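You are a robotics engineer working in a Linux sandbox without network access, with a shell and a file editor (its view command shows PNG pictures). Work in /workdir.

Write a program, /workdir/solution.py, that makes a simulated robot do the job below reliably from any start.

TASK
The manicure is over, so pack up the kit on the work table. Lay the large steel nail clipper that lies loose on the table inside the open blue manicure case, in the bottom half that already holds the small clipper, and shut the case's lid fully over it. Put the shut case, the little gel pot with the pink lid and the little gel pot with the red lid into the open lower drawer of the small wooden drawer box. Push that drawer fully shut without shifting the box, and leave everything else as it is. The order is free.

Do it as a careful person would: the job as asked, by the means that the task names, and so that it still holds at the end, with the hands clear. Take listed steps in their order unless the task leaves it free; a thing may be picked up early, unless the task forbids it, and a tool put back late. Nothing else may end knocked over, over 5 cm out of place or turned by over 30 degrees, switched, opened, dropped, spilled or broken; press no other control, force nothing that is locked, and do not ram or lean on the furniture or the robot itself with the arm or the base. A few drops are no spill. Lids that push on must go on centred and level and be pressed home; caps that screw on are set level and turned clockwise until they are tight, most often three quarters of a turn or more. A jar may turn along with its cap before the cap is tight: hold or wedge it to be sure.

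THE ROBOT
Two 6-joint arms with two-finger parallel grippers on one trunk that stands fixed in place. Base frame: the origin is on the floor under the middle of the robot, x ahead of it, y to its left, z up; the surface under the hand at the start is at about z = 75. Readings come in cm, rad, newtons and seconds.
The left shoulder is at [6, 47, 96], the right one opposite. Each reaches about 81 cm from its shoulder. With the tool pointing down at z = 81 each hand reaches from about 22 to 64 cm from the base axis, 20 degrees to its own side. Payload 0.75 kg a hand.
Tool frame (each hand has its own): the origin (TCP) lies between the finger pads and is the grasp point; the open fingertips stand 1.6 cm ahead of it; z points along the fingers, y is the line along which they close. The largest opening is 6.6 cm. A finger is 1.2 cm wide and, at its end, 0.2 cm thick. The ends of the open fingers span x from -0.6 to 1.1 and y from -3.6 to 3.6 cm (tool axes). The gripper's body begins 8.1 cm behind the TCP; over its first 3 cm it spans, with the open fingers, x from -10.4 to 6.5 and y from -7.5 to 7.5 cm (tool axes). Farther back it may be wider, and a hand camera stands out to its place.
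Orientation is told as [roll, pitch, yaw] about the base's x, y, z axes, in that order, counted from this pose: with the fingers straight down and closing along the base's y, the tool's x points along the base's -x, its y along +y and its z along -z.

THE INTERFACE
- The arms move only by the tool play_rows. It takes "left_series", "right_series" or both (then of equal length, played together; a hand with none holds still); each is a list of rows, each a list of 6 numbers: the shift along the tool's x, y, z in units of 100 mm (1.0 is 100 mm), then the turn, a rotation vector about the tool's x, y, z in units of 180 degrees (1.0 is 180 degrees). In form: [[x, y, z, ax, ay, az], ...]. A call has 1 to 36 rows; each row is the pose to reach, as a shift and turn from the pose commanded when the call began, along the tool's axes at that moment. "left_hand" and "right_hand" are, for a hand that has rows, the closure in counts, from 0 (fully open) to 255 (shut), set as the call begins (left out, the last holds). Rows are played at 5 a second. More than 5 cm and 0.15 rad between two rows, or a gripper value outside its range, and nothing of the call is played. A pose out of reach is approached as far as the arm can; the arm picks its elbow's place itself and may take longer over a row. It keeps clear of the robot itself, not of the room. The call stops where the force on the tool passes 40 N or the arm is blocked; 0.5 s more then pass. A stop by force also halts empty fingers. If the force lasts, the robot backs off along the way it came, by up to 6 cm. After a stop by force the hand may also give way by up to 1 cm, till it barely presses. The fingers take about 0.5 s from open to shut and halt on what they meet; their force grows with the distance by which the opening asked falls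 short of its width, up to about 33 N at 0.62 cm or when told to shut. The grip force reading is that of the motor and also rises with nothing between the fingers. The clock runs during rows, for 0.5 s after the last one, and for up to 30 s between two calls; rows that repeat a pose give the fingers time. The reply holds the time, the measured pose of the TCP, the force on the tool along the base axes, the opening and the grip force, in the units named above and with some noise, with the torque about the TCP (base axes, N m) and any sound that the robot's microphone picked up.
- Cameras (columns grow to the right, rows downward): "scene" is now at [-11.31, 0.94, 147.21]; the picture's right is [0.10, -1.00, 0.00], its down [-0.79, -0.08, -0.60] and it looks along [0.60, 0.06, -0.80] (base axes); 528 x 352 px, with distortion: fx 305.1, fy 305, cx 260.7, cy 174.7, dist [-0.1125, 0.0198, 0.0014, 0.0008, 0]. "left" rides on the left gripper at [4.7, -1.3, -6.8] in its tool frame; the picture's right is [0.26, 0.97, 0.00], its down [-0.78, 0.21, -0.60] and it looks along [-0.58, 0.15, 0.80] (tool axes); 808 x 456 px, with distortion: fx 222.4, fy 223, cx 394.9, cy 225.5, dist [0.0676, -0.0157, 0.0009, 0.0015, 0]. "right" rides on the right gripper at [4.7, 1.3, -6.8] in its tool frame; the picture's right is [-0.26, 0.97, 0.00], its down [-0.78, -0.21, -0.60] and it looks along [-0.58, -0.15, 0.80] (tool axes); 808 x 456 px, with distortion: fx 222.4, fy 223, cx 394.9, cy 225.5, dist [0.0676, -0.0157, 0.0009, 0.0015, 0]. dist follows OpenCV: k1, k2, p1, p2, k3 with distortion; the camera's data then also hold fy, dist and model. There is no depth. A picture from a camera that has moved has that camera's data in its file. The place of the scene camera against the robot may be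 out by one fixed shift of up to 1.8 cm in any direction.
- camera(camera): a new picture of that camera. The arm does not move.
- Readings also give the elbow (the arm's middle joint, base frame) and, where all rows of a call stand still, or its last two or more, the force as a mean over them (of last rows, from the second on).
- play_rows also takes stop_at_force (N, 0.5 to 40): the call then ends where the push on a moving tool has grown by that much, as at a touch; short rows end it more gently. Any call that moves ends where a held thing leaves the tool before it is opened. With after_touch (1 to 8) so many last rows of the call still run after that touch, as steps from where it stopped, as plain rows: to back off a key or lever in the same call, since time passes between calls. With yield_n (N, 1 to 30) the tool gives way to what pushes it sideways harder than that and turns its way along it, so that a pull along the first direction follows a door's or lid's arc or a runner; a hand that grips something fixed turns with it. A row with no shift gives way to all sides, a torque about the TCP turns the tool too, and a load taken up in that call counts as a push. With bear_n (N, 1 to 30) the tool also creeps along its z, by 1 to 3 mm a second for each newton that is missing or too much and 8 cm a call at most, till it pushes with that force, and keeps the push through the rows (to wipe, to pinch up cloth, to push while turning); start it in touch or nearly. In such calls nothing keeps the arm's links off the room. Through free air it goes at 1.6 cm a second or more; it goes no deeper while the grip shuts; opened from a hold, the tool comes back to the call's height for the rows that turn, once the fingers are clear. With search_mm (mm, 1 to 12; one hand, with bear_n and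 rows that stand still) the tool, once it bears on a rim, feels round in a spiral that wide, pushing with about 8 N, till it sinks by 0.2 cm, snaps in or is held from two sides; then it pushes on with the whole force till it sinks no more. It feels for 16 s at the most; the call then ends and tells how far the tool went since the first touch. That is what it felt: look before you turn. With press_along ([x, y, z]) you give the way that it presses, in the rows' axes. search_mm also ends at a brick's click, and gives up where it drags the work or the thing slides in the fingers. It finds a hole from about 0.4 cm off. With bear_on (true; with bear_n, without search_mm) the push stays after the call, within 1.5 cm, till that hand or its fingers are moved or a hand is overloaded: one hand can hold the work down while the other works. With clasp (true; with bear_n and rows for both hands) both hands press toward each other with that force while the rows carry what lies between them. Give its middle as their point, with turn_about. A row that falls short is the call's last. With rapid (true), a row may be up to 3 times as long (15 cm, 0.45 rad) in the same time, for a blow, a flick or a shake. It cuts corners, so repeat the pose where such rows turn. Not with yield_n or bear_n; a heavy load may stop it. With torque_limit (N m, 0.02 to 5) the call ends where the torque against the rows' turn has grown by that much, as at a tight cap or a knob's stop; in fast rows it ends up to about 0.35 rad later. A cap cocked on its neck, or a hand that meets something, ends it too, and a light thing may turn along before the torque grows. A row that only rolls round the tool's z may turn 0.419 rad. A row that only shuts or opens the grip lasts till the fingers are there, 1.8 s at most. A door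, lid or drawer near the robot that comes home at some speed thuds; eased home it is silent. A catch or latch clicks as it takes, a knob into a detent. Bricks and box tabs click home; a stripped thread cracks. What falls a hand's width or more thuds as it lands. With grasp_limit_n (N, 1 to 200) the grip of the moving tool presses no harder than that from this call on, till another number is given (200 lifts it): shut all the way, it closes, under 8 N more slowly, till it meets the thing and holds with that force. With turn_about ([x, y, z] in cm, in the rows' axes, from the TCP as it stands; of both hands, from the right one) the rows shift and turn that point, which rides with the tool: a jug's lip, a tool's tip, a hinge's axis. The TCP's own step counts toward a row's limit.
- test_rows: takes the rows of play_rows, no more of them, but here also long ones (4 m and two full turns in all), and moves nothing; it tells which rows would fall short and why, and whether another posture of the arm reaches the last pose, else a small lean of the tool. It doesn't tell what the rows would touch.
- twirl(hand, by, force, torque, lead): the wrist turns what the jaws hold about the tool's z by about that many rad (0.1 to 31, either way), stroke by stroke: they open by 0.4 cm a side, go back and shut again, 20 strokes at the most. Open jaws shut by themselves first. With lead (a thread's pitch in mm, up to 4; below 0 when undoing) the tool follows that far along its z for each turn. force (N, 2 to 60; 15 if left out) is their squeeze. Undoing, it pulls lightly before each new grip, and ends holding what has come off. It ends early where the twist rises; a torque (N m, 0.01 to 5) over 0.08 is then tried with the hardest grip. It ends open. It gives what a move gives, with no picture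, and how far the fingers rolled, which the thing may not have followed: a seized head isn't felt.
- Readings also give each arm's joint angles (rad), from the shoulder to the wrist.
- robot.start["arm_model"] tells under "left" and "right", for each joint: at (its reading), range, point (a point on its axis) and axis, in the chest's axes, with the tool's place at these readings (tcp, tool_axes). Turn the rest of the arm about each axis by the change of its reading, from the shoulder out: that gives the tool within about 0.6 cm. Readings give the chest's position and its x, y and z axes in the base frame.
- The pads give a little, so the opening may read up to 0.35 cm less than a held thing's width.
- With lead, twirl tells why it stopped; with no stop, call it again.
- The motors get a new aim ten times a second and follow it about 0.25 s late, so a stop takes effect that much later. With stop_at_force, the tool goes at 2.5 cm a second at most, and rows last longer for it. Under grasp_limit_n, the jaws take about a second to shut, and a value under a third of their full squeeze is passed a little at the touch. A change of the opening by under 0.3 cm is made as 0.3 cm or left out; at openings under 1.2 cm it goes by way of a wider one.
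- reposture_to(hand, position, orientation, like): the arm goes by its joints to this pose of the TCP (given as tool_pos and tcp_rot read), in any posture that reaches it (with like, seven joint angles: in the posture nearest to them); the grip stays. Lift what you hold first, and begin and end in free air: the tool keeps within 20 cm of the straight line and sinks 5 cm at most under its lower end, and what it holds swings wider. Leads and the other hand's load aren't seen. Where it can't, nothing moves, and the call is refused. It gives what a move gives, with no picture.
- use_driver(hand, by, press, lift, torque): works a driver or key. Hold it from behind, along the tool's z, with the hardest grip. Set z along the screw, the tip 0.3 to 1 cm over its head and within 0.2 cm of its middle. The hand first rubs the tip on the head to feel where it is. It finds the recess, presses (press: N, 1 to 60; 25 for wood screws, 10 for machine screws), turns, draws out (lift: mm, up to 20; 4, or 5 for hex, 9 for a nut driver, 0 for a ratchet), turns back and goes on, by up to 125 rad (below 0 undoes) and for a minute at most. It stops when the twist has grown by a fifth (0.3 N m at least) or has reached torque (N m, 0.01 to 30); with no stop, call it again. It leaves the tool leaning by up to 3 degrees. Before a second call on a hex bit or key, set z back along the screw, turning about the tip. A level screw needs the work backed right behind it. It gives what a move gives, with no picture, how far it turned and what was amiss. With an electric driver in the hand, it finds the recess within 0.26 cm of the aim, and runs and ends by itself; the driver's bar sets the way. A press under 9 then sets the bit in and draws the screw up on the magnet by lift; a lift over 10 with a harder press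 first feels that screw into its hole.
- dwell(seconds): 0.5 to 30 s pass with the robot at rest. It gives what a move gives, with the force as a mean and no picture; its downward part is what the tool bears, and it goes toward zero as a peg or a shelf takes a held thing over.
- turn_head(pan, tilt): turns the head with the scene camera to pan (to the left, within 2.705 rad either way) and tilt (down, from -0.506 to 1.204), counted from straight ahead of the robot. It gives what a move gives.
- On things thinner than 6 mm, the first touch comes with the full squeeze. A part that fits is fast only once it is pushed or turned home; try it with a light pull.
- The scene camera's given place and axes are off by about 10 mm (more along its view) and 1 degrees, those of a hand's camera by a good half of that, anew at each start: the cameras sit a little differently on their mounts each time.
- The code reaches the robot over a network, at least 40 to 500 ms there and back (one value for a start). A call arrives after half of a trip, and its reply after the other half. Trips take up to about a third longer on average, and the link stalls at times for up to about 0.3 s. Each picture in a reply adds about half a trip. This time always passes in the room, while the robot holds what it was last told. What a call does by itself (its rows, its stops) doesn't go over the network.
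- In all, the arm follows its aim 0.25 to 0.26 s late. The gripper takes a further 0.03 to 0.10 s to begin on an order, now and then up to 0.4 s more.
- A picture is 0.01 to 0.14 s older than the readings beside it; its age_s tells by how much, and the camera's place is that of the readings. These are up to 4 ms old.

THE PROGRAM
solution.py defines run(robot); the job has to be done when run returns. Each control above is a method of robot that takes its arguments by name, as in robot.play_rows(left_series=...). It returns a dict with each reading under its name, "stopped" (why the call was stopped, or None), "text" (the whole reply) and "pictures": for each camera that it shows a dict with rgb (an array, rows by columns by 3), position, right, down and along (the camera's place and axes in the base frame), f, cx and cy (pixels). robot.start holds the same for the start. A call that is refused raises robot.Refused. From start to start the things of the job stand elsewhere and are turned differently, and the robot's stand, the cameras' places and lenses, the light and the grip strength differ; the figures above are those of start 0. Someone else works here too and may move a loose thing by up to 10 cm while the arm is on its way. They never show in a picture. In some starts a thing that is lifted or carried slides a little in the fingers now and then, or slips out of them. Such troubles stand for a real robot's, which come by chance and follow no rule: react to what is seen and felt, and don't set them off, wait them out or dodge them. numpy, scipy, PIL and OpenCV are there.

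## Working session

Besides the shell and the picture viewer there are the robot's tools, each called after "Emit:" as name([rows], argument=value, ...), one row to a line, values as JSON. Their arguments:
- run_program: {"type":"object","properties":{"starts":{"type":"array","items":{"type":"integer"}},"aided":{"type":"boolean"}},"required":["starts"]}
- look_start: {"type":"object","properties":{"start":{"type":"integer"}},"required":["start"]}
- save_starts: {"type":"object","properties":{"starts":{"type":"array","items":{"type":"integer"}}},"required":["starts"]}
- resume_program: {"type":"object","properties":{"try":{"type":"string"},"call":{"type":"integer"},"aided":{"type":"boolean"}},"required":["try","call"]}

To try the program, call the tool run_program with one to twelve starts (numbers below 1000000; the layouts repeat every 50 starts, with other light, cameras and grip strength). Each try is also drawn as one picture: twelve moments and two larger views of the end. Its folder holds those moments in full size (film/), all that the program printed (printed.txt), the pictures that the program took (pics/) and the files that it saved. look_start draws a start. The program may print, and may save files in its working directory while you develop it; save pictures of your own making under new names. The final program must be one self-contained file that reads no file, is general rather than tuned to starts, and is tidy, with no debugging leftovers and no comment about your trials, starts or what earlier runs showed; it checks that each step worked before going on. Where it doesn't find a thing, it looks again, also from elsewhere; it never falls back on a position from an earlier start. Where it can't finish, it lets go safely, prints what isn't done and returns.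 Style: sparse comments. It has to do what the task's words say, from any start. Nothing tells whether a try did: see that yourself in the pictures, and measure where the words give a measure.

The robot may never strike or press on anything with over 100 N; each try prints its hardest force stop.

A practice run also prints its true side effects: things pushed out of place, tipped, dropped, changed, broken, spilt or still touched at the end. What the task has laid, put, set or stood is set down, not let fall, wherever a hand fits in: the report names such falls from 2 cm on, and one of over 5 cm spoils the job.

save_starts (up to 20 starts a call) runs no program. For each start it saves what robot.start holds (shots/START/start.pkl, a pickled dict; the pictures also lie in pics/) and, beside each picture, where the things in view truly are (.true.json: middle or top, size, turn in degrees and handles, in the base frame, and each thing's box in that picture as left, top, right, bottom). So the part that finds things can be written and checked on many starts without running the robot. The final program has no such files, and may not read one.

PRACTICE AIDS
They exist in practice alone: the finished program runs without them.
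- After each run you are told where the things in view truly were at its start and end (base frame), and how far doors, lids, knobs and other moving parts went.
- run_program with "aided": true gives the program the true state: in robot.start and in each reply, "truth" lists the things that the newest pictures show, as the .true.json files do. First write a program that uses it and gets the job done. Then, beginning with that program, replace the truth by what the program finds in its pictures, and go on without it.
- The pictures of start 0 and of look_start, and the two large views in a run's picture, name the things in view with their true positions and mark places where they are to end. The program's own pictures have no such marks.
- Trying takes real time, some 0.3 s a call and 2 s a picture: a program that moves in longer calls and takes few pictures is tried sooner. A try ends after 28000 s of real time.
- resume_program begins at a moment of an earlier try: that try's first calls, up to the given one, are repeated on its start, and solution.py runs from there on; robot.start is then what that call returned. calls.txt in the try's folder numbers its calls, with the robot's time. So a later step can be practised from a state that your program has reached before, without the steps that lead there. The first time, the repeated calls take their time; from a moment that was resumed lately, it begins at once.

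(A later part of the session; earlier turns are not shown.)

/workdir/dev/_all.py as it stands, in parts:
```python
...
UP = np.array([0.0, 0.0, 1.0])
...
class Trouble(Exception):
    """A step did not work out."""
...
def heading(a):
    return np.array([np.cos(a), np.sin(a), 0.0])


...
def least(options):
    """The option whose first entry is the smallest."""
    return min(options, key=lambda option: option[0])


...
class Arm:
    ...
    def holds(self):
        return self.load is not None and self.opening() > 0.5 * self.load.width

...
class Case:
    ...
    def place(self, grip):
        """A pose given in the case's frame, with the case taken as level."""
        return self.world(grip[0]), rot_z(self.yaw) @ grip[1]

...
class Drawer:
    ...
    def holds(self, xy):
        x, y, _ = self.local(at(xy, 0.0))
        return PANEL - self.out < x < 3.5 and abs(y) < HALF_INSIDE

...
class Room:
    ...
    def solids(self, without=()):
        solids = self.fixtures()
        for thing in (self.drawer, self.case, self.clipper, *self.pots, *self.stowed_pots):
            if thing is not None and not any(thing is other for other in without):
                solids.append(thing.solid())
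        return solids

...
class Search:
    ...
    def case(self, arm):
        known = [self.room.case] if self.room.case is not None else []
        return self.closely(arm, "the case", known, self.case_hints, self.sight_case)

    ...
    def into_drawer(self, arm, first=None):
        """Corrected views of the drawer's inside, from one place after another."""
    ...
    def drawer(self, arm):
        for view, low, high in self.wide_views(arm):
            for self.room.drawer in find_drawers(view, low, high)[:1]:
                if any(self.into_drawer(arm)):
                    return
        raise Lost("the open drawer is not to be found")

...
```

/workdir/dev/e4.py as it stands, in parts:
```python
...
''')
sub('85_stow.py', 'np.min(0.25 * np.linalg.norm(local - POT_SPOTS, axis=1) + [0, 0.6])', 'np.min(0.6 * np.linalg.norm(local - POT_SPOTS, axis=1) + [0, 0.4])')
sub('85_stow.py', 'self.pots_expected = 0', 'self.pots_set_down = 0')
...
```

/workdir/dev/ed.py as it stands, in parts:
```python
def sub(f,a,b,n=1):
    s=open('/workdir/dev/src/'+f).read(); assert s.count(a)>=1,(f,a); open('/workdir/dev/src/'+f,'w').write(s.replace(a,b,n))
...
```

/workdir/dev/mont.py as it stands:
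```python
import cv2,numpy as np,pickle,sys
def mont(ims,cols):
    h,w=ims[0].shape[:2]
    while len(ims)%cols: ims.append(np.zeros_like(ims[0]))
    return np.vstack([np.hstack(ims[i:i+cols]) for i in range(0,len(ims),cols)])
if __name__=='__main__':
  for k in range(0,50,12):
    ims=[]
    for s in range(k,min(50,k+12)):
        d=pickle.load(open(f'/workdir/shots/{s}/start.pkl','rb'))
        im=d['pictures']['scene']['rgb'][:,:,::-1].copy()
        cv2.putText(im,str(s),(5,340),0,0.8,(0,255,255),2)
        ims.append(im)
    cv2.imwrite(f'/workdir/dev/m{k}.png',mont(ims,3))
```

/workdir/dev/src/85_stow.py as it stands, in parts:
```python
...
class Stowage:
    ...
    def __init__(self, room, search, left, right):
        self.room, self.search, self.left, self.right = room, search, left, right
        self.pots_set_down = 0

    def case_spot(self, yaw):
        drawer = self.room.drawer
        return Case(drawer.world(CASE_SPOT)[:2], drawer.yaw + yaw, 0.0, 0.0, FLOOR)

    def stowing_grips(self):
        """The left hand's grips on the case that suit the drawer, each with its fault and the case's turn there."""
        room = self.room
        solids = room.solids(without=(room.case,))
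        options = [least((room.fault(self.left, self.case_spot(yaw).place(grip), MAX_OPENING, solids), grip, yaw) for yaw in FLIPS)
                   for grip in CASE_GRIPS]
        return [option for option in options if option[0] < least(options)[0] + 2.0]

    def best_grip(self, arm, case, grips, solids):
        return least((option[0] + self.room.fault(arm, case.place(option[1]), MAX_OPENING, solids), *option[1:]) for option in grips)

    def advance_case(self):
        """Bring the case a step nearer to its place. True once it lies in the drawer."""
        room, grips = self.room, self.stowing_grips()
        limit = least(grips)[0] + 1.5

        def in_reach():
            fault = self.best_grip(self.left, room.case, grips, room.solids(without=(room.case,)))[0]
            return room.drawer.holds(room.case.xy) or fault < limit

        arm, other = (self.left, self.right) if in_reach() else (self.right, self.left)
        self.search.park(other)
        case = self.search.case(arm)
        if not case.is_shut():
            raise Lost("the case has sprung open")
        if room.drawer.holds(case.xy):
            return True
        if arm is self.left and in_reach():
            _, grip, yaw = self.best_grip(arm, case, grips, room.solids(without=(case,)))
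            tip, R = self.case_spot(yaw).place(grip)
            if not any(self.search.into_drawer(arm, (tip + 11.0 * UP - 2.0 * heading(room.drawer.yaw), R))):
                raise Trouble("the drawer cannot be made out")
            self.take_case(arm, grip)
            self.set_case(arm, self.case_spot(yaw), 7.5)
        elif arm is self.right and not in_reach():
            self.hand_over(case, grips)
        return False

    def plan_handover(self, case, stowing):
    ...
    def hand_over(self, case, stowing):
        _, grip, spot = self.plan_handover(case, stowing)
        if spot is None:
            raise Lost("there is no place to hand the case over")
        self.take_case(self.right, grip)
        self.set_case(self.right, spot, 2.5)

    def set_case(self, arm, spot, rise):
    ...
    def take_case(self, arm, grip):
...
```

```bash
cd /workdir/dev; cat src/80_kit.py; cat harness.py; cat lib.py; tail -70 ../runs/020_start28/out.txt | cut -c1-220
```

```text
FLIPS = (0.0, np.pi)
SHUT_BLOCK = np.array([[[-5.25, -3.3, -1.0], [5.25, 3.3, 1.1]]])
CASE_GRIPS = [(np.array([x, 0.05, -0.7]), pointing(flip, tilt * DEG))
              for x in (-1.9, 1.9) for flip in FLIPS for tilt in (-20, -10, 0, 10, 20, 30)]


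def tilt_of(R):
    return np.arccos(min(-R[2, 2], 1.0))


def lid_pusher(angle, R, offset=1.3):
    """The pose, in the case's frame, of shut fingers on the outside of the lid."""
    return HINGE + rot_x(-angle) @ np.array([0.0, -4.8, offset]), R


def on_lid(lean, R):
    """The pose, in the case's frame, of fingers astride the lid, which stands that far from upright."""
    return HINGE + rot_x(lean) @ np.array([0.0, 0.5, 3.4]), rot_x(lean) @ R


class Kit:
    """The right hand's work: the clipper into the case, the lid shut, the case to the left hand."""

    def __init__(self, room, search, left, right):
        self.room, self.search, self.left, self.arm = room, search, left, right
        self.laid, self.latched, self.presses = False, False, 0

    def plan_clipper(self, case, clipper):
        """Fault, the hand's axes in the clipper's frame, and those for laying it in the case's."""
        room, arm, options = self.room, self.arm, []
        others = room.solids(without=(room.case, room.clipper))
        around = others if case.covers(clipper.xy) else others + [case.solid()]
        for tilt in np.array([0, 10, -10, 20, -20]) * DEG:
            pick = least((room.fault(arm, self.on_clipper(clipper, R), 3.0, around) + 12 * abs(lean), R)
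                         for lean in (0, 0.14, -0.14) for R in (pointing(flip, tilt, lean) for flip in FLIPS))
            lay = least((room.fault(arm, self.in_lane(case, R), 2.2, others), R) for R in (pointing(flip, tilt) for flip in FLIPS))
            options.append((pick[0] + lay[0] + 1.5 * abs(tilt), pick[1], lay[1]))
        return least(options)

    def on_clipper(self, clipper, R):
        return at(clipper.xy, self.room.floor(clipper.xy) + 0.05) + 0.3 * heading(clipper.yaw), rot_z(clipper.yaw) @ R

    def in_lane(self, case, R):
        return case.place((np.array([0.7, -1.15, -0.65]), R))

    def plan_lid(self, case):
        others = self.room.solids(without=(self.room.case, self.room.clipper))
        return least((max(self.room.fault(self.arm, case.place(lid_pusher(a, R)), 0.0, others) for a in (0, 2.0)) + tilt_of(R), R)
                     for R in (pointing(flip, tilt * DEG) for flip in FLIPS for tilt in (0, 10, -10, 20, -20)))

    def awkwardness(self, case, clipper):
        return self.plan_lid(case)[0] + (self.plan_clipper(case, clipper)[0] if clipper else 0.0)

    def advance(self):
        """Look at the case and do the next thing that it needs. True once it is packed and shut."""
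        case = self.search.case(self.arm)
        if case.is_shut():
            if not self.laid:
                raise Lost("the case is shut without the large clipper")
            if self.latched or self.presses > 2:
                return True
            self.press_lid(case, self.plan_lid(case)[1])
            return False
        inside = clipper_in_case(self.search.view, case)
        self.laid = inside is not None and inside.score > 0
        self.room.clipper = None if inside else self.room.clipper
        clipper = inside if inside or self.laid else self.search.clipper(self.arm)
        goal = self.better_place(case, None if self.laid else clipper)
        if goal is not None:
            self.drag(case, goal)
        elif self.laid:
            self.shut_lid(case)
        else:
            self.lay_clipper(case, clipper, loose=inside is None)
        return False

    def better_place(self, case, clipper):
        """A place that the open case can be dragged to and that is clearly better for the work, if there is one."""
        room, now = self.room, self.awkwardness(case, clipper)
        if now < 1.8:
            return None
        others, options = room.solids(without=(case,)), [(now - 0.6, None)]
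        body = case.world(grid(np.linspace(-5, 5, 6), [-3.3, 0, 4.2], [-0.5]))
        for shift in (length * heading(a) for length in (4, 8, 12, 16) for a in np.arange(12) * np.pi / 6):
            goal = replace(case, xy=case.xy + shift[:2])
            if goal.xy[0] > min(room.edge + 8, case.xy[0] - 0.1) and np.linalg.norm(goal.xy - self.arm.shoulder[:2]) < 56:
                gaps = [room.gap(body + unit(shift) * s, others) for s in np.arange(1, np.linalg.norm(shift) + 0.1)]
                cost = np.mean([excess(3.0, gap, 1.5) for gap in gaps]) + excess(min(gaps[0], 1.0), min(gaps), 0.2) + 0.03 * len(gaps)
                if cost < least(options)[0]:
                    options.append((cost + self.awkwardness(goal, clipper), goal))
        return least(options)[1]

    def plan_drag(self, case, goal):
        room, arm, others = self.room, self.arm, self.room.solids(without=(case,))
        return least((room.fault(arm, case.place(on_lid(lean, R)), MAX_OPENING, others) + 3 * abs(lean) + tilt_of(R)
                      + room.fault(arm, goal.place(on_lid(0.1, R)), 5.5, others), lean, R)
                     for lean in np.array([0, 10, -10, 20, -20]) * DEG
                     for R in (pointing(flip, tilt * DEG) for flip in FLIPS for tilt in (0, 15, -15, 30, -30)))

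    def drag(self, case, goal):
        room, arm = self.room, self.arm
        _, lean, R = self.plan_drag(case, goal)
        room.travel(arm, raised(case.place(on_lid(lean, R)), 6.5), opening=MAX_OPENING, without=(case,))
        seen = self.search.sight_case(arm, arm.look(), case, 2.5)
        if seen is None or seen.is_shut():
            raise Trouble("the case is not where it was")
        lean += np.clip(np.pi / 2 - seen.lid - lean, -0.6, 0.6) * (abs(seen.lid - np.pi / 2) > 0.3)
        start, end = seen.place(on_lid(lean, R)), replace(seen, xy=seen.xy + goal.xy - case.xy).place(on_lid(0.1, R))
        arm.settle(raised(start, 4.0), within=(0.5, 0.4, 0.7))
        arm.move(start, step=1.0)
        if arm.grip(0.0) < 0.3:
            raise Trouble("the lid was missed")
        room.case = goal
        # Pressing on the hinge would lever the bottom half up, so the hinge is kept just off the table.
        end = raised(end, arm.pose()[0][2] - start[0][2] + 0.7)
        arm.follow([raised(arm.pose(), 1.3), raised(end, 0.6)], step=0.8, free=False)
        arm.settle(end, within=(1.0, 1.0, 0.25), step=0.4)
        arm.grip(5.5)
        arm.move(raised(arm.pose(), 5.5), step=1.2)

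    def lay_clipper(self, case, clipper, loose):
        room, arm = self.room, self.arm
        _, pick, lay = self.plan_clipper(case, clipper)
        lift = 0.0 if loose else 0.35
        room.travel(arm, raised(self.on_clipper(clipper, pick), 4.5), opening=4.0 if loose else 2.6, without=(clipper,))
        if loose:
            seen = self.search.sight_clipper(arm, arm.look(), clipper, 2.0)
            if seen is None or abs(wrap(seen.yaw - clipper.yaw, np.pi)) > 0.5:
                raise Trouble("the clipper is not where it was")
            pick = rot_z(np.pi * (abs(wrap(seen.yaw - clipper.yaw)) > np.pi / 2)) @ pick
            clipper = seen
        pose = raised(self.on_clipper(clipper, pick), lift)
        arm.move(raised(pose, 2.0), step=1.2, opening=3.0 if loose else 2.6)
        arm.settle(raised(pose, 2.0), within=(0.35, 0.3, 0.5))
        pose = raised(pose, arm.touch_down(pose))
        # Fingers that press on the table jam as they close, so most of the way is closed just above it.
        arm.hover(pose)
        arm.grip(1.8)
        arm.nudge(-0.2 * UP)
        if not 0.8 < arm.grip(0.0) < 1.7:
            raise Trouble("the clipper was missed")
        arm.load = Load((np.zeros(3), pick), CLIPPER_BLOCK, arm.opening(), pose)
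        room.clipper = None
        try:
            pose = self.find_lane(case, lay)
            arm.move(raised(pose, 2.5), step=1.2)
            arm.settle(raised(pose, 2.5), within=(0.4, 0.2, 0.5))
            arm.touch_down(pose)
        except Trouble:
            room.clipper = clipper if arm.holds() else Clipper(arm.pose()[0][:2])
            raise
        release(arm, 2.2)

    def find_lane(self, case, R):
        """Look past the held clipper for the place where it is to lie."""
        tip, axes = self.in_lane(case, R)
        for shift in ([0.5, 0.0, -10.0], [1.5, 1.5, -12.0], [1.0, -1.5, -9.0]):
            self.room.travel(self.arm, (tip + axes @ shift, axes), without=(case,))
            seen = self.search.sight_case(self.arm, self.arm.look(), case, 3.0)
            if seen is not None and not seen.is_shut() and abs(wrap(seen.yaw - case.yaw)) < 0.5:
                return self.in_lane(seen, R)
        raise Trouble("the case is not where it was")

    def shut_lid(self, case):
        room, arm = self.room, self.arm
        R = self.plan_lid(case)[1]
        level = replace(case, rock=0.0)
        arc = [level.place(lid_pusher(a, R)) for a in np.linspace(case.lid + 0.4, 0.08, 12)]
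        room.travel(arm, (at(arc[0][0], CRUISE), arc[0][1]), opening=0.0, without=(case,))
        arm.move(arc[0], step=1.2)
        arm.follow(arc[1:], step=0.7, free=False)
        room.case = replace(level, lid=0.0)
        self.press_lid(room.case, R)

    def press_lid(self, case, R):
        arm, pose = self.arm, case.place(lid_pusher(0.0, R, 1.1))
        if np.linalg.norm(arm.pose()[0] - pose[0]) > 2:
            self.room.travel(arm, raised(pose, 1.5), opening=0.0, without=(case,))
        self.presses += 1
        try:
            for depth in np.arange(0.2, 3.0, 0.4):
                if "click" in arm.move(raised(pose, -depth), step=0.5, free=False):
                    self.latched = True
                    break
        except Stopped:
            self.latched = "click" in arm.reply["text"]
        arm.move(raised(pose, 3.0), step=1.2, free=False)


def release(arm, opening):
    """Let go of the load and draw the hand straight up."""
    pose, arm.load = arm.pose(), None
    arm.grip(min(opening, MAX_OPENING))
    arm.move(raised(pose, 1.5), step=0.7, free=False)
    arm.move(raised(pose, 8.0), step=1.6)


import pickle as _pickle, time as _time, traceback as _tb
np.set_printoptions(suppress=True, linewidth=200, precision=2)
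_out = None
def out(*a):
    global _out
    _out = _out or open('out.txt', 'w')
    print(*a, file=_out, flush=True)
def truth(x): return {k['name']: k for k in x['truth']}
def _f(x):
    if isinstance(x, Case): return f'Case({x.xy} yaw {x.yaw/DEG:.1f} lid {x.lid/DEG:.0f} fl {x.floor:.1f} s {x.score:.2f})'
    if isinstance(x, Drawer): return f'Drawer({x.xy} yaw {x.yaw/DEG:.1f} out {x.out:.2f} s {x.score:.2f})'
    if isinstance(x, Clipper): return f'Clipper({x.xy} yaw {x.yaw/DEG:.0f} s {x.score:.2f})'
    if isinstance(x, Pot): return f'Pot({x.xy} s {x.score:.2f})'
    if isinstance(x, Arm): return x.side[0].upper() + str(x.error * [57.3, 57.3, 1])
    if isinstance(x, (tuple, list)): return '(' + ', '.join(_f(y) for y in x[:4]) + ')'
    if isinstance(x, np.ndarray) and x.shape == (3, 3): return 'R' + str(np.round(Rotation.from_matrix(x @ DOWN).as_euler('xyz') / DEG, 1))
    if isinstance(x, (float, np.floating)): return f'{x:.2f}'
    if isinstance(x, (np.ndarray, str, bool, int, type(None))): return str(x)
    return '.'
def _trace(owner, name, before=False):
    f = getattr(owner, name) if owner else globals()[name]
    def g(*a, **k):
        if before: out('>>', name, *map(_f, a))
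        try: r = f(*a, **k)
        except Trouble as e: out('!!', name, repr(e)); raise
        if not before: out('  =', name, *[_f(x) for x in a if isinstance(x, Arm)], _f(r))
        return r
    setattr(owner, name, g) if owner else globals().__setitem__(name, g)
for _o, _n in [(Search, 'sight_case'), (Search, 'sight_clipper'), (Search, 'sight_pot'), (Search, 'count_pots'), (None, 'clipper_in_case'), (None, 'fit_shut_case'), (None, 'fit_drawer'), (None, 'fit_front'), (Closer, 'push'), (None, 'table_edge'), (None, 'find_mount'), (Arm, 'touch_down'), (Stowage, 'refresh_grip')]: _trace(_o, _n)
for _o, _n in [(Kit, 'drag'), (Kit, 'lay_clipper'), (Kit, 'shut_lid'), (Kit, 'press_lid'), (Stowage, 'hand_over'), (Stowage, 'take_case'), (Stowage, 'set_case'), (Stowage, 'advance_pots'), (Stowage, 'lower'), (Job, 'let_go')]: _trace(_o, _n, True)
_WATCH = ('manicure case', 'blue manicure case lid', 'large nail clipper', 'pink gel pot', 'red gel pot', 'drawer box lower drawer', 'drawer box')
class _Rec:
    def __init__(s, r): s.r = r; s.start = r.start; s.Refused = r.Refused; s.log = [r.start]; s.n = 0; s.T = {}; s.state = r.start; s.up(r.start)
    def up(s, x):
        if 'truth' not in x: return
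        for n, t in truth(x).items():
            g = lambda t: [t.get(k) for k in ('centre', 'yaw', 'tilt', 'now') if k in t]
            if n in _WATCH and g(t) != g(s.T.get(n, {})): out('      T', n[-14:], *g(t))
            s.T[n] = t
    def __getattr__(s, name):
        def call(**k):
            x = getattr(s.r, name)(**k); s.n += 1
            y = {a: b for a, b in x.items() if a != 'text'}; y['call'] = (s.n, name); y['state'] = {a: b for a, b in s.state.items() if a not in ('pictures', 'truth', 'text', 'arm_model')}
            if 'clock' in x: s.state = x
            s.log.append(y)
            if name == 'camera': out(s.n, 'camera', k['camera'])
            elif name != 'test_rows':
                h = 'left' if 'left_series' in k or k.get('hand') == 'left' else 'right'
                extra = [l for l in x['text'].split('\n') if not l.startswith(('left_', 'right_', 'chest', 'head pan', 'clock', 'left joints', 'right joints', 'stops so far'))]
                out(s.n, name[:4], h[0], len(k.get(h + '_series', [])), x['clock'], x[h + '_tool_pos'], np.round(np.degrees(x[h + '_tcp_rot'])).astype(int), 'F', np.round(x[h + '_wrist_force']).astype(int), 'op', x[h + '_opening'], *extra)
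            s.up(x)
            return x
        return call
_look = Arm.look
def _look2(s):
    v = _look(s); d = {k: x for k, x in v.__dict__.items() if k not in ('rgb', 'smooth')}; s.robot.log[-1]['view'] = d; return v
Arm.look = _look2
_run = run
def run(robot):
    r = _Rec(robot)
    try: _run(r)
    except Exception: out(_tb.format_exc()); print(_tb.format_exc()[-600:])
    finally: _pickle.dump(r.log, open('log.pkl', 'wb'))
import glob,pickle,sys,os
_src='\n\n'.join(open(f).read() for f in sorted(glob.glob('/workdir/dev/src/*.py')))
open('/workdir/dev/_all.py','w').write(_src)
sys.path.insert(0,'/workdir/dev')
from _all import *
from mont import mont
np.set_printoptions(suppress=True,linewidth=200,precision=2)
def load(run): return pickle.load(open(f'/workdir/runs/{run}/log.pkl','rb'))
def truth(x): return {k['name']:k for k in x['truth']}
class Fake:
    def __init__(s,st): s.start=st
def shot(s): return pickle.load(open(f'/workdir/shots/{s}/start.pkl','rb'))
def draw(im,view,P,col=(0,255,0),r=1):
    for u in view.project(np.asarray(P)):
        if np.abs(u).max()<3000: cv2.circle(im,(int(round(u[0]*16)),int(round(u[1]*16))),r*12,col,-1,cv2.LINE_AA,4)
def bgr(view): return view.rgb[:,:,::-1].copy()

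def getview(L,n):
    x=[x for x in L[1:] if x['call'][0]==n][0]; v=View(next(iter(x['pictures'].values()))); v.__dict__.update(x.get('view',{})); return v
61 camera left
  = fit_shut_case (Case([35.3  -0.33] yaw 124.2 lid 0 fl 75.0 s 0.83), [-0.01  0.   -0.47])
  = sight_case L[-2.07  0.57 -0.12] Case([35.3  -0.33] yaw 124.2 lid 0 fl 75.0 s 0.83)
62 play l 15 103.2 [28.25, 37.91, 98.74] [ 1 -1  0] F [ 9 -6 -1] op 6.6
63 play r 30 109.8 [36.94, -2.64, 87.88] [  1 -14 124] F [-14 -17  -1] op 6.59
64 camera right
  = fit_shut_case (Case([35.48  0.5 ] yaw 125.6 lid 0 fl 75.0 s 0.90), [-0.    0.01  0.  ])
  = sight_case R[ 1.14 -0.36 -0.21] Case([35.48  0.5 ] yaw 125.6 lid 0 fl 75.0 s 0.90)
65 play r 29 116.6 [30.4, -41.99, 98.88] [-1  0  0] F [10  3  0] op 6.59
66 play l 15 120.2 [33.81, 2.94, 87.66] [  2 -16 -55] F [-7 14  1] op 6.6
67 camera left
  = fit_shut_case (Case([35.35 -0.45] yaw 124.3 lid 0 fl 75.0 s 0.84), [-0.01  0.   -0.05])
  = sight_case L[-2.41  0.13 -0.18] Case([35.35 -0.45] yaw 124.3 lid 0 fl 75.0 s 0.84)
68 play l 15 124.4 [28.48, 37.9, 98.76] [ 2 -1  0] F [10 -5  1] op 6.6
69 play r 30 131.0 [37.12, -2.82, 87.71] [  0 -14 124] F [-12 -15  -1] op 6.59
70 camera right
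  = fit_shut_case (Case([35.4   0.52] yaw 125.7 lid 0 fl 75.0 s 0.90), [-0.    0.01 -0.04])
  = sight_case R[ 1.44 -0.04 -0.25] Case([35.4   0.52] yaw 125.7 lid 0 fl 75.0 s 0.90)
71 play r 29 137.9 [30.55, -41.99, 98.83] [-1  0  0] F [12  4  1] op 6.59
72 play l 15 141.5 [33.68, 2.67, 88.01] [  2 -15 -55] F [-8 14 -1] op 6.6
73 camera left
  = fit_shut_case (Case([35.32 -0.51] yaw 124.4 lid 0 fl 75.0 s 0.84), [-0.01  0.   -0.02])
  = sight_case L[-2.67 -0.06 -0.2 ] Case([35.32 -0.51] yaw 124.4 lid 0 fl 75.0 s 0.84)
74 play l 15 145.7 [28.53, 38.15, 98.78] [ 3 -1  0] F [10 -7  0] op 6.6
75 play r 30 152.3 [36.89, -3.0, 87.91] [ -1 -14 124] F [-13 -15  -1] op 6.59
76 camera right
  = fit_shut_case (Case([35.33  0.51] yaw 125.6 lid 0 fl 75.0 s 0.88), [ 0.  0. -0.])
  = sight_case R[ 1.68  0.12 -0.25] Case([35.33  0.51] yaw 125.6 lid 0 fl 75.0 s 0.88)
77 play r 29 159.1 [30.39, -41.88, 98.84] [-2  0  0] F [12  3  2] op 6.59
78 play l 15 162.7 [33.62, 2.99, 87.71] [  3 -15 -55] F [-8 13  1] op 6.6
79 camera left
  = fit_shut_case (Case([35.3  -0.59] yaw 124.3 lid 0 fl 75.0 s 0.85), [-0.01 -0.   -0.06])
  = sight_case L[-2.78 -0.35 -0.27] Case([35.3  -0.59] yaw 124.3 lid 0 fl 75.0 s 0.85)
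80 play l 15 167.0 [28.34, 37.98, 98.88] [ 3 -1  0] F [10 -7  1] op 6.6
81 play r 30 173.6 [37.06, -3.06, 87.98] [ -1 -13 125] F [-13 -15   0] op 6.59
82 camera right
  = fit_shut_case (Case([35.31  0.54] yaw 125.6 lid 0 fl 75.0 s 0.90), [-0.    0.   -0.02])
  = sight_case R[ 1.85  0.25 -0.27] Case([35.31  0.54] yaw 125.6 lid 0 fl 75.0 s 0.90)
83 play r 29 180.5 [30.41, -41.97, 98.95] [-2 -1  0] F [12  4  1] op 6.59
84 play l 15 184.1 [33.68, 2.9, 88.02] [  3 -15 -55] F [-8 13  1] op 6.6
85 camera left
  = fit_shut_case (Case([35.27 -0.59] yaw 124.4 lid 0 fl 75.0 s 0.86), [-0.  0.  0.])
  = sight_case L[-2.92 -0.34 -0.26] Case([35.27 -0.59] yaw 124.4 lid 0 fl 75.0 s 0.86)
86 play l 15 188.2 [28.58, 37.97, 98.69] [ 3 -1  0] F [10 -6  1] op 6.6
87 play r 30 194.9 [36.92, -2.92, 87.83] [ -1 -13 125] F [-12 -15  -1] op 6.59
88 camera right
  = fit_shut_case (Case([35.3   0.44] yaw 125.5 lid 0 fl 75.0 s 0.89), [-0.    0.   -0.01])
  = sight_case R[ 1.82  0.4  -0.27] Case([35.3   0.44] yaw 125.5 lid 0 fl 75.0 s 0.89)
89 play r 29 201.8 [30.32, -42.03, 98.79] [-2 -1  0] F [11  4  1] op 6.59
90 play l 15 205.4 [33.51, 2.75, 87.9] [  3 -15 -55] F [-7 14  1] op 6.6
91 camera left
  = fit_shut_case (Case([35.26 -0.58] yaw 124.4 lid 0 fl 75.0 s 0.88), [-0.  0.  0.])
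  = sight_case L[-3.   -0.37 -0.26] Case([35.26 -0.58] yaw 124.4 lid 0 fl 75.0 s 0.88)
92 play l 15 209.5 [28.47, 38.08, 99.03] [ 3 -1  0] F [11 -7  0] op 6.6
93 play r 30 216.1 [36.82, -2.89, 88.06] [ -1 -13 125] F [-13 -16  -1] op 6.59
94 camera right
  = fit_shut_case (Case([35.25  0.43] yaw 125.6 lid 0 fl 75.0 s 0.90), [-0.    0.    0.02])
  = sight_case R[ 1.85  0.54 -0.26] Case([35.25  0.43] yaw 125.6 lid 0 fl 75.0 s 0.90)
95 play r 29 223.0 [30.42, -41.98, 98.83] [-1 -1  0] F [11  4  1] op 6.59
96 play l 15 226.7 [33.57, 2.74, 88.0] [  3 -15 -55] F [-7 14  1] op 6.6
97 camera left
  = fit_shut_case (Case([35.22 -0.62] yaw 124.3 lid 0 fl 75.0 s 0.88), [-0.    0.   -0.03])
  = sight_case L[-3.13 -0.34 -0.29] Case([35.22 -0.62] yaw 124.3 lid 0 fl 75.0 s 0.88)
98 play l 15 230.9 [28.38, 38.05, 98.87] [ 3 -1  0] F [10 -5  0] op 6.6
99 play r 30 237.7 [37.03, -3.14, 87.88] [ -1 -13 125] F [-12 -15  -1] op 6.59
100 camera right
  = fit_shut_case (Case([35.24  0.49] yaw 125.5 lid 0 fl 75.0 s 0.89), [-0.    0.   -0.01])
  = sight_case R[ 2.03  0.69 -0.27] Case([35.24  0.49] yaw 125.5 lid 0 fl 75.0 s 0.89)
>> let_go .
101 play r 29 244.6 [30.46, -41.88, 98.92] [-1 -1  0] F [11  4  1] op 6.59
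```

```bash
cd /workdir/dev; cat ed.py; python3 - <<'E'
from ed import *
sub('85_stow.py','''        room, grips = self.room, self.stowing_grips()
        limit = least(grips)[0] + 1.5

        def in_reach():
            fault = self.best_grip(self.left, room.case, grips, room.solids(without=(room.case,)))[0]
            return room.drawer.holds(room.case.xy) or fault < limit

        arm, other = (self.left, self.right) if in_reach() else (self.right, self.left)
''','''        room, grips = self.room, self.stowing_grips()

        def stretch():
            fault = self.best_grip(self.left, room.case, grips, room.solids(without=(room.case,)))[0]
            return 0.0 if room.drawer.holds(room.case.xy) else fault - least(grips)[0]

        arm, other = (self.left, self.right) if stretch() < 1.5 else (self.right, self.left)
''')
sub('85_stow.py','''        if arm is self.left and in_reach():
            _, grip, yaw = self.best_grip(arm, case, grips, room.solids(without=(case,)))
            tip, R = self.case_spot(yaw).place(grip)
            if not any(self.search.into_drawer(arm, (tip + 11.0 * UP - 2.0 * heading(room.drawer.yaw), R))):
                raise Trouble("the drawer cannot be made out")
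            self.take_case(arm, grip)
            self.set_case(arm, self.case_spot(yaw), 7.5)
        elif arm is self.right and not in_reach():
            self.hand_over(case, grips)
        return False
''','''        if arm is self.left:
            self.too_far = stretch() > 2.2
            if not self.too_far:
                self.stow(case, grips)
        elif self.too_far or stretch() > 1.5:
            self.hand_over(case, grips)
        return False

    def stow(self, case, grips):
        room, arm = self.room, self.left
        _, grip, yaw = self.best_grip(arm, case, grips, room.solids(without=(case,)))
        tip, R = self.case_spot(yaw).place(grip)
        if not any(self.search.into_drawer(arm, (tip + 11.0 * UP - 2.0 * heading(room.drawer.yaw), R))):
            raise Trouble("the drawer cannot be made out")
        self.take_case(arm, grip)
        self.set_case(arm, self.case_spot(yaw), 7.5)
''')
sub('85_stow.py','self.pots_set_down = 0\n','self.too_far, self.pots_set_down = False, 0\n')
E
./build.sh; cat build.sh; cat rep.py
```

```text
def sub(f,a,b,n=1):
    s=open('/workdir/dev/src/'+f).read(); assert s.count(a)>=1,(f,a); open('/workdir/dev/src/'+f,'w').write(s.replace(a,b,n))
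def cut(f,a,b,new):
    s=open('/workdir/dev/src/'+f).read(); i=s.index(a); j=len(s) if b is None else s.index(b,i); open('/workdir/dev/src/'+f,'w').write(s[:i]+new+s[j:])
#!/bin/bash
cd /workdir/dev
python3 - "$@" <<'P'
import glob,sys
src='\n\n'.join(open(f).read() for f in sorted(glob.glob('src/*.py')))
if sys.argv[1:]!=['final']:
    for f in sys.argv[1:]: src+='\n\n'+open(f).read()
    src+=open('harness.py').read()
compile(src,'solution.py','exec'); open('/workdir/solution.py','w').write(src)
P
"""Condensed report of runs."""
import sys,glob,re,pickle,numpy as np
for pat in sys.argv[1:]:
  for d in sorted(glob.glob(f'/workdir/runs/{pat}*')):
    try: T=open(d+'/out.txt').read().split('\n')
    except FileNotFoundError: print(d,'no log'); continue
    ev=[]; n=0; low=[]
    for l in T:
        m=re.match(r'(\d+) ',l)
        if m:
            n=int(m.group(1)); x=re.search(r' op [\d.]+ (.+)',l)
            if x and x.group(1)!='heard: click': ev.append(f'[{n}:{x.group(1)[:70]}]')
        if l.startswith('>>'): w=l.split()[1]; ev.append({'lay_clipper':'clip','shut_lid':'lid','press_lid':'press','hand_over':'hand','take_case':'take','set_case':'set','advance_pots':'pot','lower':'','let_go':'letgo'}.get(w,w)+(f'@{n}' if w!='lower' else ''))
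        if l.startswith('!!'): ev.append('!!'+l[l.index('(')+2:-2])
        if 'Traceback' in l: ev.append('CRASH')
        m=re.search(r'= fit_front Drawer.* out (\S+) s (\S+)\)',l)
        if m: ev.append(f'front {m.group(1)}/{m.group(2)}')
        m=re.search(r'= (sight_\w+) \S.*\] (None|.* s ([\d.]+)\))$',l)
        if m and (m.group(2)=='None' or float(m.group(3))<.6): low.append(f'{m.group(1)[6:]}@{n}:{m.group(3)}')
        m=re.search(r'= fit_drawer \(Drawer.* s ([\d.]+)\)',l)
        if m and float(m.group(1))<.55: low.append(f'drawer@{n}:{m.group(1)}')
    print(d.split('/')[-1],' '.join(e for e in ev if e)); 
    if low: print('    low:',*low)
    P=open(d+'/printed.txt').read().strip()
    if P: print('    printed:',P[-500:].replace('\n',' | '))
    tr=[l for l in T if l.startswith('      T')]
    if tr:
        last={}; first={}
        for l in tr:
            k=l[8:l.index('[')].strip(); v=[float(x) for x in re.findall(r'-?[\d.]+',l[l.index('['):])]; last[k]=v; first.setdefault(k,v)
        D=last['x lower drawer']; F=first['x lower drawer']; o=np.array([D[0]+7.5-14+D[3]+(14-D[3])*1,D[1]])
        o=np.array([D[0]+7.5,D[1]])
        print('    end: out',D[3],'box shift',round(D[0]+D[3]-F[0]-F[3],1),round(D[1]-F[1],1),*[f'{k.split()[0]} {np.round(np.array(last[k][:2])-o,1)} z{last[k][2]} t{last[k][4]:.0f}' for k in ('manicure case','pink gel pot','red gel pot') if k in last],'lid',last['icure case lid'][3],'clip-case',np.round(np.array(last.get('e nail clipper',[0,0,0])[2:]),1))
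```

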